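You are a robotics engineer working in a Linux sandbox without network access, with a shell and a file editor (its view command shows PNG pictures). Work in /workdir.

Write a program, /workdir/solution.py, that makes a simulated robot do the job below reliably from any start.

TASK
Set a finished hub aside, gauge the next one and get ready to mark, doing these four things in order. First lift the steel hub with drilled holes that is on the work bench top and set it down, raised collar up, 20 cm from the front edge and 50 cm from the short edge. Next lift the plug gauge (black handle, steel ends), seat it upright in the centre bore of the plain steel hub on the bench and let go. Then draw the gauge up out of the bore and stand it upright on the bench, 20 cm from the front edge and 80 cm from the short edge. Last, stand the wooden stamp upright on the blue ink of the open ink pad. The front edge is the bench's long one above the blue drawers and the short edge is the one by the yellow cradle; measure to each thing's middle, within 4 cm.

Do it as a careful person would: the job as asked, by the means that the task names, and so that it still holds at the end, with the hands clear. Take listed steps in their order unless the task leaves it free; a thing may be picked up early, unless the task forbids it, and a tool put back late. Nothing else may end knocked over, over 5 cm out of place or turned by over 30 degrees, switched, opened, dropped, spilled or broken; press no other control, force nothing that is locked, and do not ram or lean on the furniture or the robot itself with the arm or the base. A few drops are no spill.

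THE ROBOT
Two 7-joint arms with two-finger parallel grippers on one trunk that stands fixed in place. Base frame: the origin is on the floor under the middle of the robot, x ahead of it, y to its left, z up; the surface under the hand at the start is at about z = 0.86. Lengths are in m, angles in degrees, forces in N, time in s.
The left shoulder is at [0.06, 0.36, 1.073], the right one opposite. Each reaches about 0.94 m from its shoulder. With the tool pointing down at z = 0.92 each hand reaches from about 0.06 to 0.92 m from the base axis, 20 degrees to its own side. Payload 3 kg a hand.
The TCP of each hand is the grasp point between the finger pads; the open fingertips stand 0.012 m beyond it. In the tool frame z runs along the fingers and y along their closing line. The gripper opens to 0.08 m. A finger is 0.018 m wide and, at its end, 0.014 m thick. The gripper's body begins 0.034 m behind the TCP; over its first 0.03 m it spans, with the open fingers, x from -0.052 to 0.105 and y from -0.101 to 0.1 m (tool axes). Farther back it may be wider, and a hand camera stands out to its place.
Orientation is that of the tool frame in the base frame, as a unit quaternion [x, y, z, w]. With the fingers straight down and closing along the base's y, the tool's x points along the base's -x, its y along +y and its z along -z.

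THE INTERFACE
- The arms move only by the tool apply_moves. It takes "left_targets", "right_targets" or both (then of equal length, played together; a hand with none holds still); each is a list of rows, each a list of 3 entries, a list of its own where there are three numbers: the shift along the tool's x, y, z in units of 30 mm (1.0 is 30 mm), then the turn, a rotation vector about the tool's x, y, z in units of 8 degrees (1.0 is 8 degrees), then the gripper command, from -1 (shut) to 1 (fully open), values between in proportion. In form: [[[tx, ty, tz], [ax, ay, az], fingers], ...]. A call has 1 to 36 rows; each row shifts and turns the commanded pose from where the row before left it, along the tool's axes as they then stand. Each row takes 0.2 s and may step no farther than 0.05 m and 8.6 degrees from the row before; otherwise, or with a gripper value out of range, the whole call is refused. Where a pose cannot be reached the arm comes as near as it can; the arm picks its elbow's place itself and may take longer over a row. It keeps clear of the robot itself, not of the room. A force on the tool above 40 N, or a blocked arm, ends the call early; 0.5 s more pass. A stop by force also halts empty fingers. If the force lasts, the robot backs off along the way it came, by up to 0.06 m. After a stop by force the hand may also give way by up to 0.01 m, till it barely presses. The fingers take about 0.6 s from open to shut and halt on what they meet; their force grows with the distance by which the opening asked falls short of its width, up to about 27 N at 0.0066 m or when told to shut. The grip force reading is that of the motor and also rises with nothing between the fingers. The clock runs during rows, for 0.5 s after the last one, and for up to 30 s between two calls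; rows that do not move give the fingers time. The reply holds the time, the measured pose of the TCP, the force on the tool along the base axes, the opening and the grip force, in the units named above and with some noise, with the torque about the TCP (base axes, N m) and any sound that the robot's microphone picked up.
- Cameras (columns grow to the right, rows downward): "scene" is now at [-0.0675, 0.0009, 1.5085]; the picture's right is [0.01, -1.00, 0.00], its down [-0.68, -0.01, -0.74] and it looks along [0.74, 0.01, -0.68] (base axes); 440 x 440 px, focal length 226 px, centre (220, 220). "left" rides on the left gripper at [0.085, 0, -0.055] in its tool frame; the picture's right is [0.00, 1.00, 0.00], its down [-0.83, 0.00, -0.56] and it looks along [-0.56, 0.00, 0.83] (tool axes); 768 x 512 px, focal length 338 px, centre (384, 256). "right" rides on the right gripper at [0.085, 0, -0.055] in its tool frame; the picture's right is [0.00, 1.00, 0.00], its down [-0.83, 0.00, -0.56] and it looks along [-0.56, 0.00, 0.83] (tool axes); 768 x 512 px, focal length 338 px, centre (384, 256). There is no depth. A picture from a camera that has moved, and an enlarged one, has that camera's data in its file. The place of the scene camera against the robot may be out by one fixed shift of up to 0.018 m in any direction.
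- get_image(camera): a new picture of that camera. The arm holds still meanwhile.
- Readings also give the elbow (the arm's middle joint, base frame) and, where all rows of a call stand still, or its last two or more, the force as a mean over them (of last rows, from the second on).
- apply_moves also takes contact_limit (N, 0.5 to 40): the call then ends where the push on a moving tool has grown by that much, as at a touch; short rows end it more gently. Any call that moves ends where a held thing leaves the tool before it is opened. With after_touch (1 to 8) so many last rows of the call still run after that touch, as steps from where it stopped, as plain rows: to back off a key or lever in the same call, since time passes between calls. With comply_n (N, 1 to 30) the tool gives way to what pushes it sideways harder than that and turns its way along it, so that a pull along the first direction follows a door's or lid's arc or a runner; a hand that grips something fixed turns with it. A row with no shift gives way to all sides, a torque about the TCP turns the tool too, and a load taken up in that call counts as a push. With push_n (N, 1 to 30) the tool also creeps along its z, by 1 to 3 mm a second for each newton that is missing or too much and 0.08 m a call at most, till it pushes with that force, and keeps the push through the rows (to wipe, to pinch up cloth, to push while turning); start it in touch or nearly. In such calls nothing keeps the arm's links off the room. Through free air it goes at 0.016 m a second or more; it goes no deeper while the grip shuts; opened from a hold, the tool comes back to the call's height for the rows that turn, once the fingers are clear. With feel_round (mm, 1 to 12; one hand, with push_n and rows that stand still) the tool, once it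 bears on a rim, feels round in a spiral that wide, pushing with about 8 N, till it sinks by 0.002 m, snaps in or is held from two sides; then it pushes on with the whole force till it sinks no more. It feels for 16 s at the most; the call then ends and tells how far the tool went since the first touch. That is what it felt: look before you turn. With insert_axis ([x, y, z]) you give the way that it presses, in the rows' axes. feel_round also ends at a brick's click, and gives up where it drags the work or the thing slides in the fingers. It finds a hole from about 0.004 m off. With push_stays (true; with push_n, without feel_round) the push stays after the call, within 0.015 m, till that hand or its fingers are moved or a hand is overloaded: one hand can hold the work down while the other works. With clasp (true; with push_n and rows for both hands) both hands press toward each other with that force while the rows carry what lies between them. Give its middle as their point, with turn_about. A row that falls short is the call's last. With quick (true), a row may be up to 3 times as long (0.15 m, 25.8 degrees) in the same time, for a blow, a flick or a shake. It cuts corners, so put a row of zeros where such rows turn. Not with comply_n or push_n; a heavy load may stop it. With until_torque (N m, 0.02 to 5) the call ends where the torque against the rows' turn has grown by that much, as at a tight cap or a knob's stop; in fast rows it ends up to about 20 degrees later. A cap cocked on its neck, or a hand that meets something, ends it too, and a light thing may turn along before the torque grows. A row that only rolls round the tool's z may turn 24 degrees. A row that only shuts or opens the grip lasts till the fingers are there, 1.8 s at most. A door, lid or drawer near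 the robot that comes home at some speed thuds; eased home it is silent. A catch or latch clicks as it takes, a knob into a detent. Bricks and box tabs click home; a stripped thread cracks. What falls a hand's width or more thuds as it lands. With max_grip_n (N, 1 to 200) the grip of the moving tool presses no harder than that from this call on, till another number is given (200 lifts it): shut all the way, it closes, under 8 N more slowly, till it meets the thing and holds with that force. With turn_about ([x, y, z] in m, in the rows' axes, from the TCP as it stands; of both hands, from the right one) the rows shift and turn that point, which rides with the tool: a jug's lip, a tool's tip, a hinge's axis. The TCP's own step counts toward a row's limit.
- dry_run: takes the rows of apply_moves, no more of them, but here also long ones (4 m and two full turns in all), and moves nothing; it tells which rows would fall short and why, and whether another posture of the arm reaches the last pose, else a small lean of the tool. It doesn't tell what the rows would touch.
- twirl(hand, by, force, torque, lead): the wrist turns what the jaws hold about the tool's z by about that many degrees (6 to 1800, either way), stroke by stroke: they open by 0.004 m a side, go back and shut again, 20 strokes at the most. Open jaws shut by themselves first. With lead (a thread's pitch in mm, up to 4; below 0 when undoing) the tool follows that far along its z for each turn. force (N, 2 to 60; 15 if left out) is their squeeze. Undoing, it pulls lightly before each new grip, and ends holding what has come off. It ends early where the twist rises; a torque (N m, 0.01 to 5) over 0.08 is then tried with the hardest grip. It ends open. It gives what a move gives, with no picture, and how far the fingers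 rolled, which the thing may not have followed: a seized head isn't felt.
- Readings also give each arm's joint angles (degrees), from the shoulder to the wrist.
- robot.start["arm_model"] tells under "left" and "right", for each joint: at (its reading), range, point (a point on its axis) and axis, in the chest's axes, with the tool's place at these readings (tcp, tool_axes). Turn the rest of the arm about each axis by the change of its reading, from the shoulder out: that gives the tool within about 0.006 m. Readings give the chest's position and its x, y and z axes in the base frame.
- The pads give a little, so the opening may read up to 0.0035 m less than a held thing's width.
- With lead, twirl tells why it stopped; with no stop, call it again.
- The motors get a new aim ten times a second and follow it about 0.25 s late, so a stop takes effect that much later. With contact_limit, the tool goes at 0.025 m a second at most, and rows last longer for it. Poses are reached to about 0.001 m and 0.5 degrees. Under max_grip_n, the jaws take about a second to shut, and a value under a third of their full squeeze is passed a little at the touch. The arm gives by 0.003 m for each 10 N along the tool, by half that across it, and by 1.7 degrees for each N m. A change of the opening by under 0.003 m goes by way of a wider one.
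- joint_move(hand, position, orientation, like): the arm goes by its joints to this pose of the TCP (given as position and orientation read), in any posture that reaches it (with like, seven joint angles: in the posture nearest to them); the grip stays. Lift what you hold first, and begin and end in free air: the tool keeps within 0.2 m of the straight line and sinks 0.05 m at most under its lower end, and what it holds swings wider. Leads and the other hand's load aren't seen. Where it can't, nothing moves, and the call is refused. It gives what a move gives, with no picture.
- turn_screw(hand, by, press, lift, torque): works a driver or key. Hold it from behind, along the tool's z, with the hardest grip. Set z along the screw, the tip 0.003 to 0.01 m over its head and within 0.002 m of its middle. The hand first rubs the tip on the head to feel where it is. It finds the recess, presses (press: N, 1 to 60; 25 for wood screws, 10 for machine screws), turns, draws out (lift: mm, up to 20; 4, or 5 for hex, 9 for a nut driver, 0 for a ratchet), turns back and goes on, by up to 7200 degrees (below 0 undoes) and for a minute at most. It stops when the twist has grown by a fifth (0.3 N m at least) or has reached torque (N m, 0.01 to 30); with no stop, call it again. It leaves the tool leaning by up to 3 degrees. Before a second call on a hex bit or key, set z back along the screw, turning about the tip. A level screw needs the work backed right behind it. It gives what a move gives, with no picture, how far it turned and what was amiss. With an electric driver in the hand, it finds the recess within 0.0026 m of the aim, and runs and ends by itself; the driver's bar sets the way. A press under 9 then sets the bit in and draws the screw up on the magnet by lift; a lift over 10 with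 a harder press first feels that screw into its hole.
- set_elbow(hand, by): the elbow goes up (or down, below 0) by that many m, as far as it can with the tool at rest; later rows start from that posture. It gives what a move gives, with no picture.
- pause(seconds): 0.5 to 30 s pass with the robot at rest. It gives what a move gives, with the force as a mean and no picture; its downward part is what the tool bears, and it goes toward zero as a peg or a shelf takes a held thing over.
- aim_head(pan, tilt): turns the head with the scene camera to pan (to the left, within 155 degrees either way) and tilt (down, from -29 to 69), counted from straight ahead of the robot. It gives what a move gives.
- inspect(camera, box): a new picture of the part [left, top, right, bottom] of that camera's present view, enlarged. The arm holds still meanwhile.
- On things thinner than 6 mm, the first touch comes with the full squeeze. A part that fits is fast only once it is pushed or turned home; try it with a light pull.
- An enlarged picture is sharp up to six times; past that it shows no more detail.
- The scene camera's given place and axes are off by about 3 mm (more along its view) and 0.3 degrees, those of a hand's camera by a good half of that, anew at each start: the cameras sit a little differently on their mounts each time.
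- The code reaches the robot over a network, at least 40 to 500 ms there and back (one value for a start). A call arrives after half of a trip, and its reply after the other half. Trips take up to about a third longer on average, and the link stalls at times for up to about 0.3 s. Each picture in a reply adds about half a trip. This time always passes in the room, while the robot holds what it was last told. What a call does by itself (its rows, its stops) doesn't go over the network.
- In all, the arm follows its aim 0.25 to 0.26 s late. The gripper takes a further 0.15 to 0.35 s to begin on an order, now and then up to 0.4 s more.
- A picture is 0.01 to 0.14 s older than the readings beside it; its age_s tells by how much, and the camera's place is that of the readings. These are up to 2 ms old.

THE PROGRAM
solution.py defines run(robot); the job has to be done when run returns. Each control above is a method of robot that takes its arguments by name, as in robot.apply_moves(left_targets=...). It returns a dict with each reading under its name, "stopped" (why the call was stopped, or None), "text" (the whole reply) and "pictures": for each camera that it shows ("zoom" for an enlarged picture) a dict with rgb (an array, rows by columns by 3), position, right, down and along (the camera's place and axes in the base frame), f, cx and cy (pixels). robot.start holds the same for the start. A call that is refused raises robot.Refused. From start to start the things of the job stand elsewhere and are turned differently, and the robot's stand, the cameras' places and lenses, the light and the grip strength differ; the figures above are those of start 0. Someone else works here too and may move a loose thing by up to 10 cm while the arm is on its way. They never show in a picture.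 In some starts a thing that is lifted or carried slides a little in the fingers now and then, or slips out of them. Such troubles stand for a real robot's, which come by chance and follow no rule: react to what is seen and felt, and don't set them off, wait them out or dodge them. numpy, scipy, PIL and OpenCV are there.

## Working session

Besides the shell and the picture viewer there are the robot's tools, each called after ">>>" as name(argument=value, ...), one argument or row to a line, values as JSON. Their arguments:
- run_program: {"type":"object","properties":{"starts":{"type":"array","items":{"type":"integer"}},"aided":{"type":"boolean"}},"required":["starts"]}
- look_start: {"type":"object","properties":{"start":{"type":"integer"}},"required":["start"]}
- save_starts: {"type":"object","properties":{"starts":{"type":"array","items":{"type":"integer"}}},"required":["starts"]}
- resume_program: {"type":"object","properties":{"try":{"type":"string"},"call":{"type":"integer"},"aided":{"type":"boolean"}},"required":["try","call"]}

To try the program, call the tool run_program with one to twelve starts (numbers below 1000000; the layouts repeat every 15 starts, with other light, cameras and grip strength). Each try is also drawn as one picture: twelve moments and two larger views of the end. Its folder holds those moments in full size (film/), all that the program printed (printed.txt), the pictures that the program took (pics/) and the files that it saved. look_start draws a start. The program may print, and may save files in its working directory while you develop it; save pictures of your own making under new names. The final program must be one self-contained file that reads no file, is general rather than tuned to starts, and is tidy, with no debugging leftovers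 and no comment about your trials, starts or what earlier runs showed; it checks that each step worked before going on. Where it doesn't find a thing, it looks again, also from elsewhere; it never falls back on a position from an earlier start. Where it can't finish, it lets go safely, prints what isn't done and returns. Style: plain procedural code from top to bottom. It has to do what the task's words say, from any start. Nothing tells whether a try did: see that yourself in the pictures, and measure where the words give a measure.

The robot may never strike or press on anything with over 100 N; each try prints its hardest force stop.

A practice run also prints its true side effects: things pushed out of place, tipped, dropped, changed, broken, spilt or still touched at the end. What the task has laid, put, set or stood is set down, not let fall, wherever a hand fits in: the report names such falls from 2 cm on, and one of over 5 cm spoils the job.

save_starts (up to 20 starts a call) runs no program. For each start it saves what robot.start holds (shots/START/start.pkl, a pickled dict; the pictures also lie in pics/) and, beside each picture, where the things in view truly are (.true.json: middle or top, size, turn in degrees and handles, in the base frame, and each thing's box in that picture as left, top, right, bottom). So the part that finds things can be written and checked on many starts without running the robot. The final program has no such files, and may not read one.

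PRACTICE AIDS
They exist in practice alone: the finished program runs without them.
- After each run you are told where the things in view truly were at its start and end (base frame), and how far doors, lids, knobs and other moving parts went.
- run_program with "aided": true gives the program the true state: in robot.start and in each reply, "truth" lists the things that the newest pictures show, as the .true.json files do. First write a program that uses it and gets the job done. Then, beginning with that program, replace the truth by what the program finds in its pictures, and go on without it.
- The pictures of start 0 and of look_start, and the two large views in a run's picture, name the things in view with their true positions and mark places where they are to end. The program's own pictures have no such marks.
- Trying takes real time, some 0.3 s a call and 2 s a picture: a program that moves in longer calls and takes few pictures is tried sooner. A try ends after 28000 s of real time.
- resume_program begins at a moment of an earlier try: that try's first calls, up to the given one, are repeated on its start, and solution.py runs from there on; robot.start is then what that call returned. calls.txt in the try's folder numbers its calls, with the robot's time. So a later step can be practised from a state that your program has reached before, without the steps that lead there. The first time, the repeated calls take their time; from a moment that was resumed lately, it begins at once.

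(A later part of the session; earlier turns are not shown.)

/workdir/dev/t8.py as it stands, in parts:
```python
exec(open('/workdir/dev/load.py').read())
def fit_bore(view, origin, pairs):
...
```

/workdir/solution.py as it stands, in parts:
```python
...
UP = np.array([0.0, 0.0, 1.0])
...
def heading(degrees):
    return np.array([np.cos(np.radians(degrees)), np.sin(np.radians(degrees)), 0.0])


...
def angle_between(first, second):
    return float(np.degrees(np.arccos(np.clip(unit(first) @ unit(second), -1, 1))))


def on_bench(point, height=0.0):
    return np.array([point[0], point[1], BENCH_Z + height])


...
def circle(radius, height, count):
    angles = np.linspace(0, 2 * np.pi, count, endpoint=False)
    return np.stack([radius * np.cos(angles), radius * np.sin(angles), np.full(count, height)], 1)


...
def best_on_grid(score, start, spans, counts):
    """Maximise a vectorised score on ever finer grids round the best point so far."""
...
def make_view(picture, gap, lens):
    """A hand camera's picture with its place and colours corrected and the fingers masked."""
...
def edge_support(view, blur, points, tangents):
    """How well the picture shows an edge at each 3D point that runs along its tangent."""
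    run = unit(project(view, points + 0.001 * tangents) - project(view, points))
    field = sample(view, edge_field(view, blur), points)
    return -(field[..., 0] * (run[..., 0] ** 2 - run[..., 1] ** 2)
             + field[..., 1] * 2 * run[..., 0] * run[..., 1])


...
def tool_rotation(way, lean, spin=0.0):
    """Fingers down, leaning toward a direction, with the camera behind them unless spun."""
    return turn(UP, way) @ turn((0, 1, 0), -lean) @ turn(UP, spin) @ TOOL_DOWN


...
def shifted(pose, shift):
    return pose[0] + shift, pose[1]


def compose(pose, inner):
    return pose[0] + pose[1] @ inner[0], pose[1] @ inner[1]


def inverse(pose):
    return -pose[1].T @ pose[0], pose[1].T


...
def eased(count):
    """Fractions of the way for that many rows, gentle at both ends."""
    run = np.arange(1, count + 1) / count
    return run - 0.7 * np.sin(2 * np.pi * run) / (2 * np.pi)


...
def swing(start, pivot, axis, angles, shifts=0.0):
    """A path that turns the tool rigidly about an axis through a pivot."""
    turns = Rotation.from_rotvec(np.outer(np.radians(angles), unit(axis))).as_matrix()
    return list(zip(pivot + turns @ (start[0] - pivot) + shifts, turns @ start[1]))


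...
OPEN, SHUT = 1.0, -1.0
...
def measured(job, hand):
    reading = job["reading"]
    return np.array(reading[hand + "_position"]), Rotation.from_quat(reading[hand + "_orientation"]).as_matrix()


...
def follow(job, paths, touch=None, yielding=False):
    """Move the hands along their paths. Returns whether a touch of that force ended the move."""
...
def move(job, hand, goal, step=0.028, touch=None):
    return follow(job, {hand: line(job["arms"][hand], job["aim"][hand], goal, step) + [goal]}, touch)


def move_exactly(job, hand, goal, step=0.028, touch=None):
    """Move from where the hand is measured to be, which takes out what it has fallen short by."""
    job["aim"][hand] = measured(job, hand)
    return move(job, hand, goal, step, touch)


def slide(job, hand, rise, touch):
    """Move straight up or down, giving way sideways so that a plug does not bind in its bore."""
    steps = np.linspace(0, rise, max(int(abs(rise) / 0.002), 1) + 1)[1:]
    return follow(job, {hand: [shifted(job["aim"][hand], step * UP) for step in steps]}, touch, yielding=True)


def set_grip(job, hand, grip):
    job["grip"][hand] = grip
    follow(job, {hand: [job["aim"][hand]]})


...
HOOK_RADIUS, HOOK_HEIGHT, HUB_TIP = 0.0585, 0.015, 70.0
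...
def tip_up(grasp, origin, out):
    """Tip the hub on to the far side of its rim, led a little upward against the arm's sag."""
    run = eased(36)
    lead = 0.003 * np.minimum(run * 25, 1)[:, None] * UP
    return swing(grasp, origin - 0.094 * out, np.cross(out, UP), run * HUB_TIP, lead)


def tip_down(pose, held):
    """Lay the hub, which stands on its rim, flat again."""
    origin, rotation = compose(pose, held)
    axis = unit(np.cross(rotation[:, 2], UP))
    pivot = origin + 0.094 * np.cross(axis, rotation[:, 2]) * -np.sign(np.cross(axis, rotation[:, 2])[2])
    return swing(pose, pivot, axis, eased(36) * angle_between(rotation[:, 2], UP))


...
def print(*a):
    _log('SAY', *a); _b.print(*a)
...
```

```bash
cd /workdir && sed -n '2,14p' runs/016_start0/log.txt | cut -c1-150; echo ...; sed -n '14,200p' runs/016_start0/log.txt | grep -v '^   #' | cut -c1-150; echo; cut -c1-150 runs/016_start1/log.txt | grep -v 'SEE\|SURVEY' | head -70
```

```text
PLAN drilled hub left cost 0.1 lean 0 cam -165 out -75 q[-48  37  39  98  54  66 -31]
   #14 t=45.2 r n=16  [ 379.7 -561.3 1251. ] F[ 0.3  0.7 -0.6] gap 79.8  
   #15 t=50.3 l n=22  [765.2 275.3 964.1] F[ 0.8 -0.2 -0.8] gap 80.1  
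  SEE v09 drilled hub [0.7503 0.3332 0.86  ] moved 0.3 score 0.39 err [0.3 0.2]
   #17 t=52.4 l n=5  [765.4 277.5 917. ] F[ 0.5 -0.1  0.1] gap 80.1  
  SEE v10 drilled hub [0.7506 0.3334 0.86  ] moved 0.4 score 0.29 err [0.6 0.4]
   #19 t=55.6 l n=9 8 [764.8 277.5 874.7] F[-0.3  1.5  0.1] gap 80.1  
   #20 t=56.9 l n=1  [765.  277.1 874.7] F[ 0.3 -0.2  0.5] gap 72.7  
   #21 t=64.7 l n=36  [ 736.1  387.9 1007.9] F[ -0.7  -2.  -18. ] gap 72.9  
   #22 t=65.9 l n=0  [ 736.5  388.2 1008. ] F[ -1.   -0.3 -22.7] gap 72.9  
   #24 t=71.0 l n=19  [ 457.9  375.2 1030.3] F[ -0.2   0.6 -29.4] gap 72.9  
   #25 t=73.2 l n=36 5 [ 457.5  376.1 1017.8] F[  1.   -0.9 -28.8] gap 72.7 TOUCH8 
   #26 t=78.7 l n=36  [484.4 280.1 947. ] F[ 0.7  0.2 -0.4] gap 61.6 STOP stopped in row 25 (left hand): the force on the tool passed its limit at 40 
...
SAY Trying to set the drilled hub aside: stopped in row 25 (left hand): the force on the tool passed its limit at 40 N (the readings are from after th
      TRUTH drilled steel hub ([0.75, 0.333, 0.877], 69.0, 0) -> ([0.476, 0.315, 0.877], 70.0, 0)
SURVEY {'drilled hub': ([0.477, 0.315], 1.0, 0.57), 'plain hub': ([0.653, -0.084], 1.0, 0.43), 'gauge': ([0.827, 0.102], 1.0, np.float64(1.34)), 'stam
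PLAN drilled hub left cost 0.1 lean 0 cam 180 out -90 q[-73   3  47 137  56  89 -53]
  SEE v19 drilled hub [0.4758 0.3155 0.86  ] moved 1.6 score 0.36 err [-0.2  0.5]
  SEE v20 drilled hub [0.4756 0.3152 0.86  ] moved 0.4 score 0.27 err [-0.4  0.2]
      TRUTH drilled steel hub ([0.476, 0.315, 0.877], 70.0, 0) -> ([0.472, 0.321, 0.877], 68.0, 0)
  SEE v21 drilled hub [0.4726 0.3218 0.86  ] moved 1.9 score 0.40 err [0.6 0.8]
PLAN gauge left cost 0.0 lean 20 cam 161 out 0 q[-11  53  47  71 -45  52  20]
PLAN gauge left cost 0.0 lean 20 cam 161 out 0 q[-11  53  47  71 -45  52  20]
  SEE v22 gauge [0.8233 0.102  0.86  ] moved 3.8 score 1.54 err [-0.7  0. ]
  SEE v23 gauge [0.8228 0.1017 0.86  ] moved 0.5 score 1.49 err [-1.2 -0.3]
      TRUTH bore plug gauge ([0.824, 0.102, 0.93], 59.0, 0) -> ([0.653, -0.013, 0.975], 59.0, 0)
  HELD v24 gauge shift [-0.8  0.9 -0.2] tilt 0.3 err [-0.6 -0.1  0.9] ([0.653, -0.013, 0.975], 59.0, 0)
  SEE v24 plain hub [ 0.6511 -0.0839  0.86  ] moved 2.0 score 0.37 err [-1.9  0.1]
  BORE [652.5 -84.7 860. ] err [-0.5 -0.7]
      TRUTH bore plug gauge ([0.653, -0.013, 0.975], 59.0, 0) -> ([0.653, -0.084, 0.93], 59.0, 0)
  SEE v25 gauge [ 0.6527 -0.084   0.86  ] moved 0.7 score 1.46 err [-0.3  0. ]
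PLAN gauge left cost 0.0 lean 20 cam 143 out 0 q[ -4  41  50  94 -45  44  25]
  SEE v26 gauge [ 0.6526 -0.0834  0.86  ] moved 0.6 score 1.39 err [-0.4  0.6]
  SEE v27 gauge [ 0.6514 -0.0828  0.86  ] moved 1.4 score 1.38 err [-1.6  1.2]
      TRUTH bore plug gauge ([0.653, -0.084, 0.93], 59.0, 0) -> ([0.653, -0.084, 0.976], 59.0, 0)
  HELD v28 gauge shift [ 1.5 -1.4  0.6] tilt 0.4 err [-1.2  0.5 -0. ] ([0.653, -0.084, 0.976], 59.0, 0)
      TRUTH bore plug gauge ([0.653, -0.084, 0.976], 59.0, 0) -> ([0.471, 0.021, 0.954], 59.0, 0)
  HELD v29 gauge shift [-0.7  0.8  2.7] tilt 1.3 err [-3.   2.8  3.3] ([0.471, 0.021, 0.954], 59.0, 0)
      TRUTH bore plug gauge ([0.471, 0.021, 0.954], 59.0, 0) -> ([0.471, 0.021, 0.93], 59.0, 0)
  SEE v30 gauge [0.4704 0.0225 0.86  ] moved 3.0 score 1.44 err [-0.6  1.5]
PLAN stamp right cost 1.6 lean 15 cam -148 out 0 q[ 18   0  13 151   0  15   0]
   JM left 275.9 [0.3805, 0.5599, 1.2501] [2.4, -36.0, -24.0, 123.0, -13.8, 90.4, -17.5] t: 275.9
left_position: [0.3805, 0.5599, 1.2501]
left_orientation: [-0.001, 1.0, 0.0, 0.001]
left_wrist_force: [0.0, -0.2, -0.2]
left_moment: [-0.01, 
  SEE v31 stamp [ 0.469 -0.106  0.86 ] moved 1.3 score 0.96 err [1. 1.]
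  SEE v32 stamp [ 0.4686 -0.1064  0.86  ] moved 0.5 score 0.90 err [0.6 0.6]
      TRUTH rubber stamp ([0.468, -0.107, 0.899], 14.0, 0) -> ([0.493, -0.532, 0.929], -51.0, 0)
  HELD v33 stamp shift [ 3.7 -2.4 -3. ] tilt 1.2 err [ 1.8 -1.3 -2.6] ([0.493, -0.532, 0.929], -51.0, 0)
  SEE v33 ink [ 0.4907 -0.5257  0.874 ] moved 5.6 score 0.65 err [-2.3  1.3]
      TRUTH rubber stamp ([0.493, -0.532, 0.929], -51.0, 0) -> ([0.487, -0.525, 0.913], -51.0, 0)
SAY All four steps are done.
CPU 101
END t 310.3 calls 124 pics 34

PLAN drilled hub left cost 0.0 lean 0 cam 165 out 75 q[ 41  40 -16  85 -57  85  33]
   #14 t=44.8 r n=16  [ 381.9 -561.5 1248.9] F[-0.5 -0.3 -0.2] gap 79.8  
   #15 t=49.8 l n=22  [751.1 309.6 966. ] F[-0.3  0.   0.3] gap 80.2  
   #17 t=51.9 l n=5  [748.9 309.8 914.4] F[ 0.4 -0.7  0. ] gap 80.2  
   #19 t=54.9 l n=8 8 [751.9 310.7 874.5] F[-0.3  0.2  0.7] gap 80.2  
   #20 t=56.6 l n=1  [751.6 309.5 874.4] F[ 0.2 -1.7  0.3] gap 71.1  
   #21 t=65.2 l n=36  [ 721.8  199.4 1009.7] F[  1.1  -0.1 -25.8] gap 71.1  
   #22 t=66.2 l n=0  [ 721.8  199.6 1009.7] F[  0.6  -0.9 -25.7] gap 71.1  
   #24 t=70.1 l n=13  [ 555.8  216.9 1031.5] F[ -0.5  -0.1 -29.7] gap 71.2  
   #25 t=73.1 l n=36 5 [ 555.8  216.2 1010. ] F[  0.7   1.  -26.9] gap 71.2 TOUCH12 
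   #26 t=78.2 l n=36  [581.6 306.6 939.6] F[0.2 0.1 0.6] gap 40.5 STOP stopped in row 23 (left hand): the force on the tool passed its limit at 40 N (
SAY Trying to set the drilled hub aside: stopped in row 23 (left hand): the force on the tool passed its limit at 40 N (the readings are from after th
   #27 t=80.8 l n=1  [581.1 306.9 937.2] F[0.1 0.1 0. ] gap 80.0  
   #28 t=81.8 l n=2  [581.1 306.8 937.2] F[ 0.2 -0.   0. ] gap 80.0  
   #29 t=85.2 l n=14  [ 568.8  265.7 1054.2] F[0.4 0.3 0.7] gap 80.0  
   #30 t=89.6 l n=19  [ 381.   560.7 1248. ] F[-0.2  0.6  1.3] gap 80.0  
      TRUTH drilled steel hub ([0.736, 0.253, 0.877], -172.0, 0) -> ([0.572, 0.273, 0.877], -173.0, 0)
PLAN drilled hub left cost 0.0 lean 0 cam -165 out 105 q[ 51  36 -25  91 -35 106  45]
   #44 t=133.6 r n=16  [ 381.2 -560.9 1250.2] F[0.1 0.  0.1] gap 79.8  
   #45 t=137.8 l n=18  [555.6 330.3 964. ] F[-0.3  0.6  0.4] gap 80.0  
   #47 t=140.0 l n=5  [557.3 330.4 914.6] F[-0.2 -0.4 -0.6] gap 80.0  
   #49 t=143.1 l n=8 8 [559.4 329.4 875.2] F[-0.4 -1.6  0.4] gap 80.0  
   #50 t=144.9 l n=1  [558.7 329.3 875.1] F[-0.4 -1.7  0.5] gap 73.3  
   #51 t=148.8 l n=36  [567.8 306.5 947.8] F[ 0.   0.2 -0.4] gap 23.3 STOP stopped in row 17 (left hand): the held thing left the tool; the commanded 
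SAY Trying to set the drilled hub aside: stopped in row 17 (left hand): the held thing left the tool; the commanded pose is now the measured one
   #52 t=152.4 l n=36 5 [567.1 307.1 911. ] F[1.4 0.5 0.2] gap 0.0 TOUCH15 
   #53 t=156.0 l n=36  [567.9 309.5 909.4] F[-0.8 -0.1  5.2] gap 0.0 STOP stopped in row 15 (left hand): the force on the tool passed its limit at 45 
SAY While setting down: stopped in row 15 (left hand): the force on the tool passed its limit at 45 N (the readings are from after the stop); the comm
   #54 t=158.2 l n=1  [569.5 312.1 919.4] F[-2.   7.4 16. ] gap 76.2  
   #55 t=159.2 l n=2  [569.5 312.1 919.4] F[-2.2  9.3 23.1] gap 76.2  
   #56 t=162.4 l n=13  [ 572.5  282.9 1020.9] F[ 0.7 -0.4 -0.5] gap 79.8  
   #57 t=166.8 l n=19  [ 379.7  560.5 1249.7] F[-0.1  0.8  0.3] gap 79.8  
      TRUTH drilled steel hub ([0.572, 0.273, 0.877], -173.0, 0) -> ([0.584, 0.244, 0.877], -173.0, 0)
PLAN drilled hub left cost 0.0 lean 0 cam 30 out 120 q[  62   65  -59   65   -4  119 -150]
   #71 t=210.7 r n=16  [ 381.4 -561.  1250. ] F[ 0.5  0.1 -0.2] gap 79.8  
   #72 t=218.5 l n=36  [ 553.6  296.8 1151.4] F[0.5 0.1 0.2] gap 79.8  
   #73 t=220.9 l n=9  [553.7 295.8 964.7] F[ 0.1 -0.1 -0.3] gap 79.8  
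   #75 t=222.9 l n=5  [553.5 296.4 914.4] F[-0.9 -0.1 -0.2] gap 79.8  
   #77 t=225.9 l n=8 8 [552.6 296.8 875.5] F[-0.3 -0.6 -0.3] gap 79.8  
   #78 t=227.6 l n=1  [553.6 295.2 875.6] F[ 2.9 -2.1 -0.2] gap 70.8  
   #79 t=235.4 l n=36  [ 608.9  198.2 1010.4] F[ -0.9   1.5 -20.6] gap 71.0  
   #80 t=236.6 l n=0  [ 608.9  198.1 1010.4] F[ -1.8   1.4 -20.2] gap 71.0  
   #82 t=238.8 l n=5  [ 597.5  219.6 1032.4] F[ -0.4   0.6 -29.2] gap 71.0  
   #83 t=241.7 l n=36 5 [ 598.4  220.9 1010.2] F[  0.4   0.9 -24.8] gap 71.0 TOUCH11 
   #84 t=247.5 l n=36  [544.9 311.8 917.3] F[-0.2  0.   0.4] gap 28.1 STOP stopped in row 27 (left hand): the force on the tool passed its limit at 40
SAY Trying to set the drilled hub aside: stopped in row 27 (left hand): the force on the tool passed its limit at 40 N (the readings are from after th
   #85 t=249.3 l n=1  [544.4 311.5 916.8] F[ 0.  -0.1  0.1] gap 80.2  
   #86 t=250.4 l n=2  [544.4 311.5 916.8] F[ 0.2 -0.4  0.1] gap 80.2  
   #87 t=253.6 l n=13  [ 555.3  291.8 1026. ] F[ 0.5 -0.1  0.5] gap 80.2  
   #88 t=261.4 l n=36  [ 383.4  552.2 1245.3] F[ 0.5 -1.1 -0.4] gap 80.2  
   #89 t=262.8 l n=4  [ 377.9  560.2 1248.6] F[-0.3 -0.1  0.2] gap 80.2  
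   JM left 267.7 [0.3796, 0.5603, 1.2502] [-10.5, -33.4, -15.4, 123.2, -8.4, 89.3, -23.1] t: 267.7
left_position: [0.3796, 0.5603, 1.2502]
left_orientation: [-0.002, 1.0, 0.0, -0.001]
left_wrist_force: [-1.1, -0.8, 0.2]
left_moment: [-0.02,
      TRUTH drilled steel hub ([0.584, 0.244, 0.877], -173.0, 0) -> ([0.567, 0.272, 0.877], -172.0, 0)
PLAN drilled hub left cost 0.0 lean 0 cam 15 out 105 q[  48   34  -21   92  -37  107 -133]
   #104 t=311.7 r n=16  [ 381.9 -560.3 1247.4] F[-0.5 -0.3  0.9] gap 79.8  
   #105 t=319.5 l n=36  [ 549.4  330.  1157.7] F[-0.1 -0.2  0.1] gap 80.2  
   #106 t=322.5 l n=12  [553.3 329.1 965. ] F[-0.5  0.9 -0.7] gap 80.2  
   #108 t=324.5 l n=5  [546.8 330.  915.9] F[0.2 0.5 0.6] gap 80.2  
   #110 t=326.4 l n=8 8 [546.4 330.5 906.4] F[-0.5  0.3  0.3] gap 80.2 TOUCH4 
SAY Trying to set the drilled hub aside: the fingers met something on their way to the drilled hub
   #111 t=327.2 l n=1  [546.5 330.4 906.4] F[0.  0.1 0.6] gap 80.2  
   #112 t=328.2 l n=2  [546.5 330.4 906.4] F[-0.1  0.   0. ] gap 80.2  
   #113 t=331.0 l n=11  [548.8 331.  996.2] F[ 0.   0.1 -0.3] gap 80.2  
   #114 t=338.9 l n=36  [ 388.3  551.5 1247.6] F[-0.6 -0.1 -0.4] gap 80.2  
   #115 t=340.5 l n=5  [ 381.6  561.7 1251.3] F[-0.1  0.1  0. ] gap 80.2  
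PLAN drilled hub left cost 0.0 lean 0 cam 15 out 105 q[  43   33  -13   92  -39  109 -131]
```

```bash
cd /workdir && cat > dev/exp2.py <<'E'

def run(robot):
    np.set_printoptions(suppress=True, precision=4, linewidth=200)
    job = {"robot": robot, "reading": robot.start, "held": None, "things": {}, "grip": {"left": SHUT, "right": OPEN}}
    job["arms"] = {"left": {"points": [np.array([0.06, 0.36, 1.07])], "middle_spin": 0.0}}
    h = "left"
    job["aim"] = {h: measured(job, h)}
    origin = np.array([0.736, 0.253, 0.86]); out = heading(75)
    def state(tag):
        r = job["reading"]; p = measured(job, h)
        t = [t for t in robot.get_image(camera=h).get('truth', []) if t['name'] == 'drilled steel hub']
        s = ''
        if t:
            d = np.array(t[0]['centre']) - p[0]; u = p[1][:, 1] * np.sign(p[1][:, 1] @ out)
            th = np.radians(t[0]['tilt'])
            s = f"hub u {d @ u * 1000:.1f} w {-d @ p[1][:, 2] * 1000:.1f} tilt {t[0]['tilt']} rim z {(t[0]['centre'][2] - 0.86 - 0.094 * np.sin(th) - 0.017 * np.cos(th)) * 1000:.1f}"
        F = np.array(r.get(h + '_mean force', r[h + '_wrist_force']))
        print(tag, f"lean {angle_between(p[1][:, 2], -UP):.1f} cmd {angle_between(job['aim'][h][1][:, 2], -UP):.1f} dz {(p[0] - job['aim'][h][0])[2] * 1000:.1f} do {(p[0] - job['aim'][h][0]) @ out * 1000:.1f} Fo {F @ out:.1f} Fz {F[2]:.1f} M {np.array(r[h + '_moment']) @ np.cross(out, UP):.2f} gap {r[h + '_finger_gap'] * 1000:.1f}", s, (r['stopped'] or '')[:30])
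    state('grip')
    path = tip_up(job["aim"][h], origin, out); held = compose(inverse(job["aim"][h]), (origin, np.eye(3)))
    for i in range(0, 36, 6):
        follow(job, {h: path[i:i + 6]}); state('up')
    move(job, h, shifted(job["aim"][h], 0.02 * UP)); state('hang')
    move(job, h, shifted(job["aim"][h], -0.05 * UP), 0.005, touch=5); state('touch')
    path = tip_down(job["aim"][h], held)
    try:
        for i in range(0, 36, 4):
            follow(job, {h: path[i:i + 4]}); state('down')
    except Trouble as t:
        state('fail')
E
cat src/p[0-6]*.py dev/exp2.py > solution.py
```

```text
(no output)
```

>>> resume_program(
  try="016_start1",
  call=20,
  aided=true,
)

```text
start 1: the program ran to its end; ended at 83 s after 29 calls; force stops 0; side effects: none; picture: runs/017_start1/film.png
truly, at the start (base frame, m): drilled steel hub middle [0.736, 0.253, 0.877], turned -172.0 degrees; work bench top [0.79, -0.3, 0.86], turned -90.0 degrees; bore plug gauge middle [0.786, 0.044, 0.93], turned -93.0 degrees; hub bore top [0.753, -0.224, 0.86], turned 64.0 degrees; rubber stamp middle [0.555, -0.226, 0.899], turned 116.0 degrees; ink pad top [0.496, -0.422, 0.874], turned -21.0 degrees; ink pad middle [0.509, -0.388, 0.868], turned -21.0 degrees; plain steel hub middle [0.753, -0.224, 0.877], turned 104.0 degrees; left bench drawer middle [0.541, 0.2, 0.731], slid to 0.0 (shut 0.0, open 0.34)
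truly, at the end (base frame, m): drilled steel hub middle [0.737, 0.255, 0.877], turned -173.0 degrees; work bench top [0.79, -0.3, 0.86], turned -90.0 degrees; bore plug gauge middle [0.786, 0.044, 0.93], turned -93.0 degrees; hub bore top [0.753, -0.224, 0.86], turned 64.0 degrees; rubber stamp middle [0.555, -0.226, 0.899], turned 116.0 degrees; ink pad top [0.496, -0.422, 0.874], turned -21.0 degrees; left bench drawer middle [0.541, 0.2, 0.731], slid to 0.0 (shut 0.0, open 0.34); wire brush middle [1.04, 0.22, 0.88], turned -87.0 degrees; paint brush middle [1.14, 0.22, 0.868], turned -94.0 degrees; ink pad middle [0.509, -0.388, 0.868], turned -21.0 degrees; small spray bottle middle [1.04, -0.04, 0.972], turned -20.0 degrees
truly, parts that move: left bench drawer slides from 0 (shut) to 340 (open) mm: 0 at the start, 0 to 0 on the way, 0 at the end
grip lean 0.0 cmd 0.0 dz 0.0 do 0.0 Fo -1.7 Fz 0.5 M -0.20 gap 71.4 hub u -58.6 w 2.8 tilt 0 rim z 0.0 
up lean 4.9 cmd 4.9 dz -1.1 do 0.1 Fo -1.5 Fz -18.9 M 0.02 gap 71.4 hub u -58.0 w 0.8 tilt 5 rim z -0.1 
up lean 16.7 cmd 16.6 dz 0.2 do 0.4 Fo -1.5 Fz -19.7 M 0.07 gap 71.4 hub u -58.3 w -0.7 tilt 17 rim z -0.7 
up lean 34.7 cmd 35.0 dz -0.6 do 0.1 Fo 0.3 Fz -19.1 M -0.03 gap 71.4 hub u -58.9 w -1.2 tilt 34 rim z 0.3 
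up lean 53.2 cmd 53.4 dz -0.3 do 1.4 Fo -0.8 Fz -22.9 M -0.03 gap 71.4 hub u -58.5 w -3.1 tilt 53 rim z -0.3 
up lean 65.1 cmd 65.1 dz -1.1 do 1.3 Fo -0.3 Fz -22.7 M 0.09 gap 70.9 hub u -58.9 w -2.1 tilt 64 rim z 0.1 
up lean 70.1 cmd 70.0 dz -1.1 do 0.7 Fo 0.0 Fz -27.3 M 0.15 gap 70.9 hub u -58.7 w -2.9 tilt 70 rim z -0.1 
hang lean 69.9 cmd 70.0 dz 1.3 do 0.7 Fo -0.2 Fz -30.0 M 0.30 gap 70.9 hub u -58.3 w -2.4 tilt 69 rim z 23.2 
touch lean 69.9 cmd 69.9 dz 0.0 do 0.0 Fo 1.6 Fz -25.7 M 0.29 gap 70.9 hub u -58.6 w -2.9 tilt 69 rim z 0.2 stopped in row 6 (left hand): 
down lean 67.1 cmd 67.2 dz 0.4 do 1.0 Fo -0.0 Fz -26.2 M 0.24 gap 70.9 hub u -58.9 w -2.7 tilt 67 rim z -0.2 
down lean 62.1 cmd 62.1 dz 0.4 do 1.1 Fo 1.8 Fz -21.2 M 0.27 gap 70.9 hub u -58.3 w -2.5 tilt 62 rim z 0.0 
down lean 53.2 cmd 53.4 dz 1.3 do 1.0 Fo -0.3 Fz -21.2 M 0.11 gap 70.9 hub u -59.1 w -2.9 tilt 53 rim z -0.3 
down lean 41.4 cmd 41.5 dz 2.3 do 0.6 Fo 1.5 Fz -19.3 M 0.17 gap 71.2 hub u -58.1 w -3.3 tilt 41 rim z 0.5 
down lean 27.9 cmd 28.4 dz 2.0 do 2.2 Fo 3.9 Fz -14.7 M -0.08 gap 71.1 hub u -58.7 w -3.9 tilt 27 rim z 0.2 
fail lean 19.1 cmd 19.1 dz 0.0 do 0.0 Fo 0.2 Fz -1.7 M 0.00 gap 21.4 hub u -60.2 w -41.9 tilt 0 rim z 0.0 stopped in row 4 (left hand):
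```

```bash
cd /workdir && cat > dev/exp2.py <<'E'

def run(robot):
    np.set_printoptions(suppress=True, precision=4, linewidth=200)
    job = {"robot": robot, "reading": robot.start, "held": None, "things": {}, "grip": {"left": SHUT, "right": OPEN}}
    job["arms"] = {"left": {"points": [np.array([0.06, 0.36, 1.07])], "middle_spin": 0.0}}
    h = "left"
    job["aim"] = {h: measured(job, h)}
    R = job["aim"][h][1]
    out = heading(75)
    def hub():
        return [t for t in robot.get_image(camera=h).get('truth', []) if t['name'] == 'drilled steel hub'][0]
    def state(tag):
        r = job["reading"]; p = measured(job, h); t = hub()
        d = np.array(t['centre']) - p[0]; u = p[1][:, 1] * np.sign(p[1][:, 1] @ out)
        F = np.array(r.get(h + '_mean force', r[h + '_wrist_force']))
        print(f"  {tag} lean {angle_between(p[1][:, 2], -UP):.1f} tilt {t['tilt']} dz {(p[0] - job['aim'][h][0])[2] * 1000:.1f} Fo {F @ out:.1f} Fz {F[2]:.1f} M {np.array(r[h + '_moment']) @ np.cross(out, UP):.2f} gap {r[h + '_finger_gap'] * 1000:.1f} w {-d @ p[1][:, 2] * 1000:.1f}", (r['stopped'] or '')[:30])
    for lead, hold in ((0.0, 1), (0.0, 0), (0.003, 0), (0.008, 0)):
        print('lead', lead)
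        set_grip(job, h, OPEN)
        move(job, h, (on_bench(job['aim'][h][0], 0.05), R), 0.01)
        origin = on_bench(hub()['centre'])
        move(job, h, (origin + HOOK_RADIUS * out + 0.04 * UP, R), 0.01)
        move_exactly(job, h, (origin + HOOK_RADIUS * out + 0.008 * UP, R), 0.004, touch=4)
        print('  touch z', measured(job, h)[0][2])
        set_grip(job, h, SHUT); state('grip')
        g = job['aim'][h]; axis = np.cross(out, UP); pivot = origin - 0.094 * out
        def arc(a, b, n):
            ang = a + (b - a) * eased(n)
            return swing(g, pivot, axis, ang, lead * np.minimum(ang / 35, 1)[:, None] * UP)
        try:
            if hold:
                follow(job, {h: arc(0, 12, 6)}); state('12')
                for i in range(3):
                    job['reading'] = robot.pause(seconds=5); state('hold')
                follow(job, {h: arc(12, 0, 6)}); state('0')
            else:
                follow(job, {h: arc(0, 68, 20) + arc(67, 68, 1) * 2}); state('68')
                follow(job, {h: arc(68, 20, 14) + arc(21, 20, 1) * 2}); state('20')
                follow(job, {h: arc(20, 0, 8) + [g] * 2}); state('0')
        except Trouble as t:
            state('fail')
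E
cat src/p[0-6]*.py dev/exp2.py > solution.py
```

```text
(no output)
```

>>> resume_program(
  try="016_start1",
  call=20,
  aided=true,
)

```text
start 1: the program ran to its end; ended at 139 s after 48 calls; force stops 1, the hardest at 40 N; side effects: none; picture: runs/018_start1/film.png
truly, at the start (base frame, m): drilled steel hub middle [0.736, 0.253, 0.877], turned -172.0 degrees; work bench top [0.79, -0.3, 0.86], turned -90.0 degrees; bore plug gauge middle [0.786, 0.044, 0.93], turned -93.0 degrees; hub bore top [0.753, -0.224, 0.86], turned 64.0 degrees; rubber stamp middle [0.555, -0.226, 0.899], turned 116.0 degrees; ink pad top [0.496, -0.422, 0.874], turned -21.0 degrees; ink pad middle [0.509, -0.388, 0.868], turned -21.0 degrees; plain steel hub middle [0.753, -0.224, 0.877], turned 104.0 degrees; left bench drawer middle [0.541, 0.2, 0.731], slid to 0.0 (shut 0.0, open 0.34)
truly, at the end (base frame, m): drilled steel hub middle [0.739, 0.269, 0.877], turned -173.0 degrees; work bench top [0.79, -0.3, 0.86], turned -90.0 degrees; bore plug gauge middle [0.786, 0.044, 0.93], turned -93.0 degrees; hub bore top [0.753, -0.224, 0.86], turned 64.0 degrees; rubber stamp middle [0.555, -0.226, 0.899], turned 116.0 degrees; ink pad top [0.496, -0.422, 0.874], turned -21.0 degrees; left bench drawer middle [0.541, 0.2, 0.731], slid to 0.0 (shut 0.0, open 0.34); wire brush middle [1.04, 0.22, 0.88], turned -87.0 degrees; paint brush middle [1.14, 0.22, 0.868], turned -94.0 degrees; ink pad middle [0.509, -0.388, 0.868], turned -21.0 degrees
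truly, parts that move: left bench drawer slides from 0 (shut) to 340 (open) mm: 0 at the start, 0 to 0 on the way, 0 at the end
lead 0.0
  touch z 0.8722
  grip lean 0.0 tilt 0 dz 0.1 Fo -0.2 Fz 0.1 M -0.44 gap 71.6 w 4.7 
  12 lean 12.0 tilt 11 dz -0.3 Fo -0.3 Fz -18.3 M -0.04 gap 71.4 w 2.6 
  hold lean 11.8 tilt 11 dz 1.5 Fo -2.3 Fz -17.9 M -0.21 gap 71.3 w 0.5 
  hold lean 11.7 tilt 10 dz 1.6 Fo -0.8 Fz -16.9 M -0.12 gap 71.4 w 0.4 
  hold lean 11.7 tilt 10 dz 1.7 Fo 0.4 Fz -16.4 M -0.34 gap 71.4 w -0.8 
  fail lean 0.7 tilt 0 dz 0.0 Fo -4.0 Fz -0.6 M 0.08 gap 15.0 w -9.5 stopped in row 6 (left hand): 
lead 0.0
  touch z 0.8724
  grip lean 0.0 tilt 0 dz 0.0 Fo -0.2 Fz 0.1 M -0.02 gap 71.6 w 4.6 
  fail lean 49.4 tilt 0 dz 0.0 Fo -1.5 Fz 0.5 M 0.09 gap 0.1 w -68.3 stopped in row 15 (left hand):
lead 0.003
  touch z 0.8724
  grip lean 0.1 tilt 0 dz 0.0 Fo 0.3 Fz 0.0 M 0.28 gap 71.4 w 4.6 
  68 lean 68.0 tilt 65 dz -2.8 Fo -1.1 Fz -22.2 M 0.03 gap 71.4 w 1.7 
  fail lean 20.2 tilt 0 dz 0.0 Fo -0.1 Fz -6.4 M 0.02 gap 0.0 w -43.6 stopped in row 16 (left hand):
lead 0.008
  touch z 0.8724
  grip lean 0.2 tilt 0 dz 0.1 Fo -1.4 Fz 0.1 M 0.19 gap 71.0 w 4.7 
  68 lean 68.9 tilt 69 dz -4.7 Fo 0.1 Fz -27.9 M 0.36 gap 71.0 w -2.1 
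  fail lean 20.4 tilt 0 dz 0.0 Fo 0.0 Fz 3.3 M 0.01 gap 13.7 w -43.6 stopped in row 16 (left hand):
```

```bash
cd /workdir && ls runs/017_start1/pics | grep png | tail -16 | tr '\n' ' '; python - <<'E'
import cv2,glob,numpy as np
fs=sorted(f for f in glob.glob('/workdir/runs/017_start1/pics/*left.png'))[-15:]
ims=[cv2.resize(cv2.imread(fs[i])[250:450,200:570],None,fx=1.7,fy=1.7,interpolation=cv2.INTER_CUBIC) for i in (0,3,7,13)]
cv2.imwrite('/workdir/dev/a.png',np.vstack([np.hstack(ims[:2]),np.hstack(ims[2:])]))
E
```

```text
026_left.png 028_left.png 031_left.png 033_left.png 035_left.png 038_left.png 040_left.png 042_left.png 045_left.png 047_left.png 049_left.png 051_left.png 054_left.png 056_left.png 058_left.png 
```

View /workdir/dev/a.png

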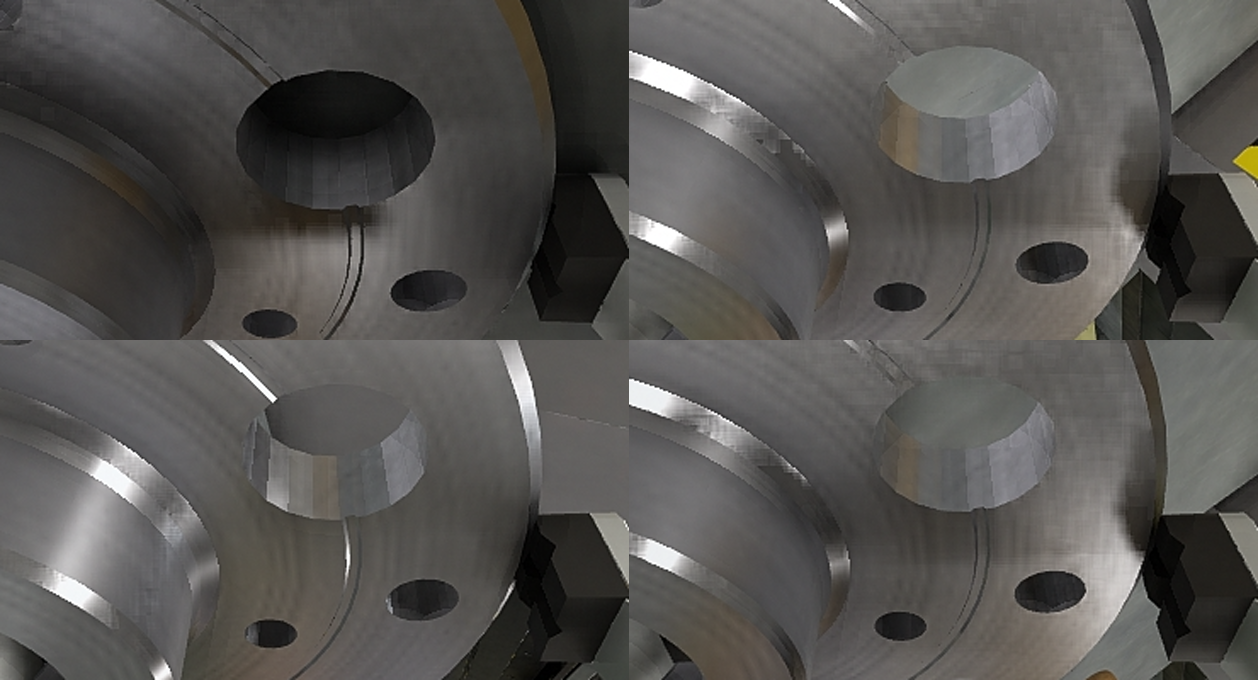

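```bash
cd /workdir && python - <<'E'
s=open('dev/exp2.py').read()
s=s.replace("""gap {r[h + '_finger_gap'] * 1000:.1f} w""","""gap {r[h + '_finger_gap'] * 1000:.1f} N {r[h + '_grip_force']} w""")
s=s.replace("((0.0, 1), (0.0, 0), (0.003, 0), (0.008, 0))","((0.0, 1), (0.0, 0), (0.004, 0), (-0.004, 0))")
s=s.replace("""        move(job, h, (origin + HOOK_RADIUS * out + 0.04 * UP, R), 0.01)
        move_exactly(job, h, (origin + HOOK_RADIUS * out + 0.008 * UP, R), 0.004, touch=4)
""","""        job['grip'][h] = -0.25
        move(job, h, (origin + 0.0298 * out + 0.06 * UP, R), 0.01)
        move_exactly(job, h, (origin + 0.0298 * out + 0.02 * UP, R), 0.004, touch=4)
""").replace("""        set_grip(job, h, OPEN)
        move(job, h, (on_bench(job['aim'][h][0], 0.05), R), 0.01)""","""        set_grip(job, h, OPEN if hold else -0.25)
        move(job, h, (on_bench(job['aim'][h][0], 0.07), R), 0.01)""")
open('dev/exp3.py','w').write(s)
E
cat src/p[0-6]*.py dev/exp3.py > solution.py
```

```text
(no output)
```

>>> resume_program(
  try="016_start1",
  call=20,
  aided=true,
)

```text
start 1: the program ran to its end; ended at 120 s after 44 calls; force stops 3, the hardest at 40 N; side effects: done hub is still touched; picture: runs/019_start1/film.png
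truly, at the start (base frame, m): drilled steel hub middle [0.736, 0.253, 0.877], turned -172.0 degrees; work bench top [0.79, -0.3, 0.86], turned -90.0 degrees; bore plug gauge middle [0.786, 0.044, 0.93], turned -93.0 degrees; hub bore top [0.753, -0.224, 0.86], turned 64.0 degrees; rubber stamp middle [0.555, -0.226, 0.899], turned 116.0 degrees; ink pad top [0.496, -0.422, 0.874], turned -21.0 degrees; ink pad middle [0.509, -0.388, 0.868], turned -21.0 degrees; plain steel hub middle [0.753, -0.224, 0.877], turned 104.0 degrees; left bench drawer middle [0.541, 0.2, 0.731], slid to 0.0 (shut 0.0, open 0.34)
truly, at the end (base frame, m): drilled steel hub middle [0.721, 0.234, 0.877], turned -173.0 degrees; work bench top [0.79, -0.3, 0.86], turned -90.0 degrees; bore plug gauge middle [0.786, 0.044, 0.93], turned -93.0 degrees; hub bore top [0.753, -0.224, 0.86], turned 64.0 degrees; rubber stamp middle [0.555, -0.226, 0.899], turned 116.0 degrees; ink pad top [0.496, -0.422, 0.874], turned -21.0 degrees; left bench drawer middle [0.541, 0.2, 0.731], slid to 0.0 (shut 0.0, open 0.34); wire brush middle [1.04, 0.22, 0.88], turned -87.0 degrees; paint brush middle [1.14, 0.22, 0.868], turned -94.0 degrees; ink pad middle [0.509, -0.388, 0.868], turned -21.0 degrees; small spray bottle middle [1.04, -0.04, 0.972], turned -20.0 degrees
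truly, parts that move: left bench drawer slides from 0 (shut) to 340 (open) mm: 0 at the start, 0 to 0 on the way, 0 at the end
lead 0.0
  touch z 0.8864
  grip lean 0.3 tilt 0 dz 0.1 Fo 0.2 Fz 0.7 M -0.05 gap 14.7 N 20.9 w -9.5 
  12 lean 11.8 tilt 8 dz -3.4 Fo 1.3 Fz -19.5 M -0.28 gap 15.8 N 21.2 w -13.2 
  hold lean 12.3 tilt 0 dz 2.4 Fo 0.0 Fz 0.0 M -0.02 gap 0.0 N 16.3 w -31.4 
  hold lean 12.3 tilt 0 dz 2.4 Fo 0.0 Fz -0.0 M -0.02 gap 0.0 N 16.6 w -31.4 
  hold lean 12.3 tilt 0 dz 2.4 Fo 0.1 Fz 0.0 M -0.03 gap 0.0 N 16.3 w -31.4 
  fail lean 12.3 tilt 0 dz 0.0 Fo -0.2 Fz 0.0 M 0.02 gap 0.0 N 16.5 w -31.2 stopped in row 1 (left hand): 
lead 0.0
  touch z 0.8862
  grip lean 0.2 tilt 0 dz 0.4 Fo 1.3 Fz 0.4 M 0.01 gap 14.7 N 20.4 w -9.6 
  fail lean 11.7 tilt 0 dz 0.0 Fo 1.2 Fz -2.2 M -0.07 gap 15.8 N 20.7 w -17.0 stopped in row 8 (left hand): 
lead 0.004
  touch z 0.8864
  grip lean 0.1 tilt 0 dz -0.1 Fo 1.5 Fz 0.4 M -0.01 gap 14.6 N 21.0 w -9.2 
  fail lean 37.3 tilt 0 dz 0.0 Fo -2.3 Fz 0.9 M 0.12 gap 0.0 N 16.2 w -67.6 stopped in row 13 (left hand):
lead -0.004
  touch z 0.8864
  grip lean 0.2 tilt 0 dz 0.2 Fo 0.8 Fz 0.2 M 0.13 gap 14.8 N 21.2 w -9.7 
  fail lean 10.9 tilt 0 dz 0.0 Fo -1.3 Fz -3.6 M -0.11 gap 16.4 N 20.8 w -13.9 stopped in row 7 (left hand):
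```

```bash
cd /workdir && cat > dev/t9.py <<'E'
exec(open('/workdir/dev/load.py').read())
for f in ('016_start1/v09','016_start1/v10','016_start0/v09','016_start0/v10','016_start2/v09','016_start2/v10'):
    d=pickle.load(open(f'/workdir/runs/{f}.pkl','rb'))
    v=make_view(d['picture'],d['gap'],d['lens']); tr=d['truth']['drilled steel hub']; c=on_bench(tr[0]); res=[]
    ring=circle(1,0,40); tang=np.cross(UP,ring)
    for k in range(4):
        p=c+0.066*heading(tr[1]+90*k)+0.014*UP
        def sc(g): return edge_support(v,1.0,p+np.column_stack([g[:,:2],np.zeros(len(g))])[:,None]+ring*g[:,2,None,None],tang).mean(1)
        b,val=best_on_grid(sc,(0,0,0.013),(0.004,0.004,0.002),(11,7,7)); o=heading(tr[1]+90*k)
        res.append((round(b[:2]@o[:2]*1000,1),round(b[:2]@np.cross(UP,o)[:2]*1000,1),round(b[2]*1000,1),round(val,2)))
    print(f,tr,np.array(res).tolist())
E
python dev/t9.py
cat > dev/exp4.py <<'E'

def run(robot):
    np.set_printoptions(suppress=True, precision=4, linewidth=200)
    job = {"robot": robot, "reading": robot.start, "held": None, "things": {}, "grip": {"left": OPEN, "right": OPEN}}
    job["arms"] = {"left": {"points": [np.array([0.06, 0.36, 1.07])], "middle_spin": 0.0}}
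    h = "left"
    job["aim"] = {h: measured(job, h)}
    def hub():
        return [t for t in robot.get_image(camera=h).get('truth', []) if t['name'] == 'drilled steel hub'][0]
    def state(tag):
        r = job["reading"]; p = measured(job, h); t = hub()
        d = np.array(t['centre']) - p[0]
        F = np.array(r.get(h + '_mean force', r[h + '_wrist_force']))
        print(f"  {tag} t {r['t']} z {(p[0][2]-.86)*1000:.1f} lean {angle_between(p[1][:, 2], -UP):.1f} tilt {t['tilt']} hubz {(t['centre'][2]-.877)*1000:.0f} Fo {F @ out:.1f} Fz {F[2]:.1f} M {np.array(r[h + '_moment']) @ np.cross(out, UP):.2f} gap {r[h + '_finger_gap'] * 1000:.1f} N {r[h + '_grip_force']} rel {np.round(d @ p[1] * 1000, 1)}", (r['stopped'] or '')[:30])
    t = hub(); origin = on_bench(t['centre']); way = t['yaw'] + 45 + 270
    out = heading(way); R = tool_rotation(way + 180, 0); print(t['yaw'], way)
    move(job, h, (on_bench(job['aim'][h][0], 0.09), job['aim'][h][1]), 0.01)
    move(job, h, (origin + 0.0467 * out + 0.06 * UP, R), 0.01)
    move_exactly(job, h, (origin + 0.0467 * out + 0.034 * UP, R), 0.01)
    move_exactly(job, h, (origin + 0.0467 * out + 0.03 * UP, R), 0.01); state('over')
    slide(job, h, -0.022, 6); state('in')
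    try:
        set_grip(job, h, SHUT); state('grip')
        for i in range(8):
            move(job, h, shifted(job['aim'][h], 0.008 * UP), 0.004); state('up')
        for i in range(3):
            job['reading'] = robot.pause(seconds=5); state('hold')
    except Trouble as t:
        state('fail')
E
cat src/p[0-6]*.py dev/exp4.py > solution.py
```

```text
016_start1/v09 ([0.736, 0.253, 0.877], -172.0, 0) [[0.3, -0.2, 13.2, 0.87], [0.6, -0.7, 12.9, 0.77], [-0.4, -0.6, 13.2, 0.75], [-0.1, 0.0, 13.2, 0.68]]
016_start1/v10 ([0.736, 0.253, 0.877], -172.0, 0) [[0.4, -0.2, 13.3, 0.85], [-0.4, -0.7, 13.7, 0.33], [0.2, -0.0, 12.8, 0.32], [-0.0, 0.0, 13.4, 0.68]]
016_start0/v09 ([0.75, 0.333, 0.877], 69.0, 0) [[1.7, -0.6, 13.1, 0.25], [-0.2, -0.3, 13.3, 0.72], [0.1, 0.3, 13.3, 0.55], [1.1, 0.2, 13.3, 0.47]]
016_start0/v10 ([0.75, 0.333, 0.877], 69.0, 0) [[1.8, -0.7, 13.2, 0.25], [-0.3, -0.5, 13.3, 0.66], [-0.1, 0.6, 13.4, 0.57], [1.7, 0.5, 13.4, 0.39]]
016_start2/v09 ([0.657, 0.223, 0.877], 36.0, 0) [[-0.4, -0.2, 13.0, 0.81], [-0.5, 0.9, 13.1, 0.74], [0.7, 0.9, 13.1, 0.87], [1.4, -0.0, 13.0, 0.63]]
016_start2/v10 ([0.657, 0.223, 0.877], 36.0, 0) [[-0.5, 0.1, 13.0, 0.82], [-0.1, 0.8, 13.2, 0.63], [0.4, 0.7, 13.1, 0.69], [-4.9, -3.2, 11.6, 0.1]]
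```

>>> resume_program(
  try="016_start1",
  call=17,
  aided=true,
)

```text
start 1: the program ran to its end; ended at 92 s after 32 calls; force stops 0; side effects: none; picture: runs/020_start1/film.png
truly, at the start (base frame, m): drilled steel hub middle [0.736, 0.253, 0.877], turned -172.0 degrees; work bench top [0.79, -0.3, 0.86], turned -90.0 degrees; bore plug gauge middle [0.786, 0.044, 0.93], turned -93.0 degrees; hub bore top [0.753, -0.224, 0.86], turned 64.0 degrees; rubber stamp middle [0.555, -0.226, 0.899], turned 116.0 degrees; ink pad top [0.496, -0.422, 0.874], turned -21.0 degrees; ink pad middle [0.509, -0.388, 0.868], turned -21.0 degrees; plain steel hub middle [0.753, -0.224, 0.877], turned 104.0 degrees; left bench drawer middle [0.541, 0.2, 0.731], slid to 0.0 (shut 0.0, open 0.34)
truly, at the end (base frame, m): drilled steel hub middle [0.736, 0.253, 0.877], turned -172.0 degrees; work bench top [0.79, -0.3, 0.86], turned -90.0 degrees; bore plug gauge middle [0.786, 0.044, 0.93], turned -93.0 degrees; hub bore top [0.753, -0.224, 0.86], turned 64.0 degrees; rubber stamp middle [0.555, -0.226, 0.899], turned 116.0 degrees; ink pad top [0.496, -0.422, 0.874], turned -21.0 degrees; left bench drawer middle [0.541, 0.2, 0.731], slid to 0.0 (shut 0.0, open 0.34); wire brush middle [1.04, 0.22, 0.88], turned -87.0 degrees; ink pad middle [0.509, -0.388, 0.868], turned -21.0 degrees
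truly, parts that move: left bench drawer slides from 0 (shut) to 340 (open) mm: 0 at the start, 0 to 0 on the way, 0 at the end
-172.0 143.0
  over t 58.1 z 28.8 lean 0.4 tilt 0 hubz 0 Fo -0.4 Fz 0.6 M -0.02 gap 80.2 N 0.1 rel [-47.4  -1.   12. ] 
  in t 59.7 z 26.4 lean 0.2 tilt 0 hubz 0 Fo -0.2 Fz 2.1 M -0.02 gap 80.1 N 0.0 rel [-47.1  -0.8   9.5] stopped in row 4 (left hand): 
  grip t 61.6 z 26.5 lean 0.2 tilt 0 hubz 0 Fo -0.0 Fz -0.2 M 0.01 gap 0.0 N 16.3 rel [-47.1  -0.9   9.6] 
  up t 63.2 z 34.9 lean 0.2 tilt 0 hubz 0 Fo 0.7 Fz 1.3 M -0.02 gap 0.0 N 16.9 rel [-47.2  -0.8  18. ] 
  up t 64.8 z 42.2 lean 0.2 tilt 0 hubz 0 Fo -0.6 Fz -0.3 M 0.02 gap 0.0 N 16.7 rel [-47.7  -1.7  25.3] 
  up t 66.4 z 50.9 lean 0.2 tilt 0 hubz 0 Fo 0.4 Fz -0.1 M -0.02 gap 0.0 N 16.7 rel [-47.8  -1.1  34. ] 
  up t 68.0 z 58.7 lean 0.2 tilt 0 hubz 0 Fo 0.3 Fz 0.2 M -0.01 gap 0.0 N 16.3 rel [-46.7  -2.   41.8] 
  up t 69.5 z 66.2 lean 0.2 tilt 0 hubz 0 Fo 0.0 Fz 0.3 M 0.01 gap 0.0 N 16.6 rel [-46.2  -0.6  49.3] 
  up t 71.1 z 75.3 lean 0.2 tilt 0 hubz 0 Fo -0.2 Fz -0.5 M -0.01 gap 0.0 N 16.4 rel [-47.   -1.6  58.4] 
  up t 72.7 z 82.3 lean 0.2 tilt 0 hubz 0 Fo 0.4 Fz -0.9 M -0.01 gap 0.0 N 16.1 rel [-46.4  -2.   65.4] 
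  up t 74.3 z 89.9 lean 0.2 tilt 0 hubz 0 Fo 0.3 Fz -0.3 M -0.01 gap 0.0 N 16.8 rel [-46.7  -1.9  73. ] 
  hold t 80.0 z 89.8 lean 0.2 tilt 0 hubz 0 Fo -0.1 Fz -0.1 M -0.02 gap 0.0 N 16.6 rel [-46.7  -1.9  72.9] 
  hold t 85.8 z 89.9 lean 0.2 tilt 0 hubz 0 Fo -0.1 Fz 0.0 M -0.02 gap 0.0 N 16.2 rel [-46.7  -1.9  73. ] 
  hold t 91.5 z 89.8 lean 0.2 tilt 0 hubz 0 Fo 0.0 Fz 0.0 M -0.01 gap 0.0 N 16.7 rel [-46.7  -1.9  72.9]
```

```bash
cd /workdir && python - <<'E'
s=open('dev/exp4.py').read()
i=s.index("    t = hub(); origin")
s=s[:i]+'''    t = hub(); origin = on_bench(t['centre']); way = t['yaw'] + 270
    out = heading(way); R = tool_rotation(way - 90, 0); side = np.cross(UP, out)
    move(job, h, (on_bench(job['aim'][h][0], 0.07), job['aim'][h][1]), 0.01)
    c = origin + (0.066 + 0.047) * out
    move(job, h, (c + 0.06 * UP, R), 0.01)
    for du, dv in ((0, 0), (1.2, 0), (-1.2, 0), (0, 1.2), (0, -1.2), (1, 1), (-1, -1), (1, -1), (-1, 1), (-2.5, 0), (2.5, 0)):
        p = c + (du * out + dv * side) / 1000
        move_exactly(job, h, (p + 0.034 * UP, R), 0.01)
        move_exactly(job, h, (p + 0.029 * UP, R), 0.01)
        slide(job, h, -0.02, 8)
        m = measured(job, h)[0] - c
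        print(du, dv, 'at', round(m @ out * 1000, 1), round(m @ side * 1000, 1), 'z', round(m[2] * 1000, 1))
        if du == dv == 0: hub()
        move(job, h, (on_bench(job['aim'][h][0], 0.034), R), 0.01)
'''
open('dev/exp5.py','w').write(s)
E
cat src/p[0-6]*.py dev/exp5.py > solution.py
```

```text
(no output)
```

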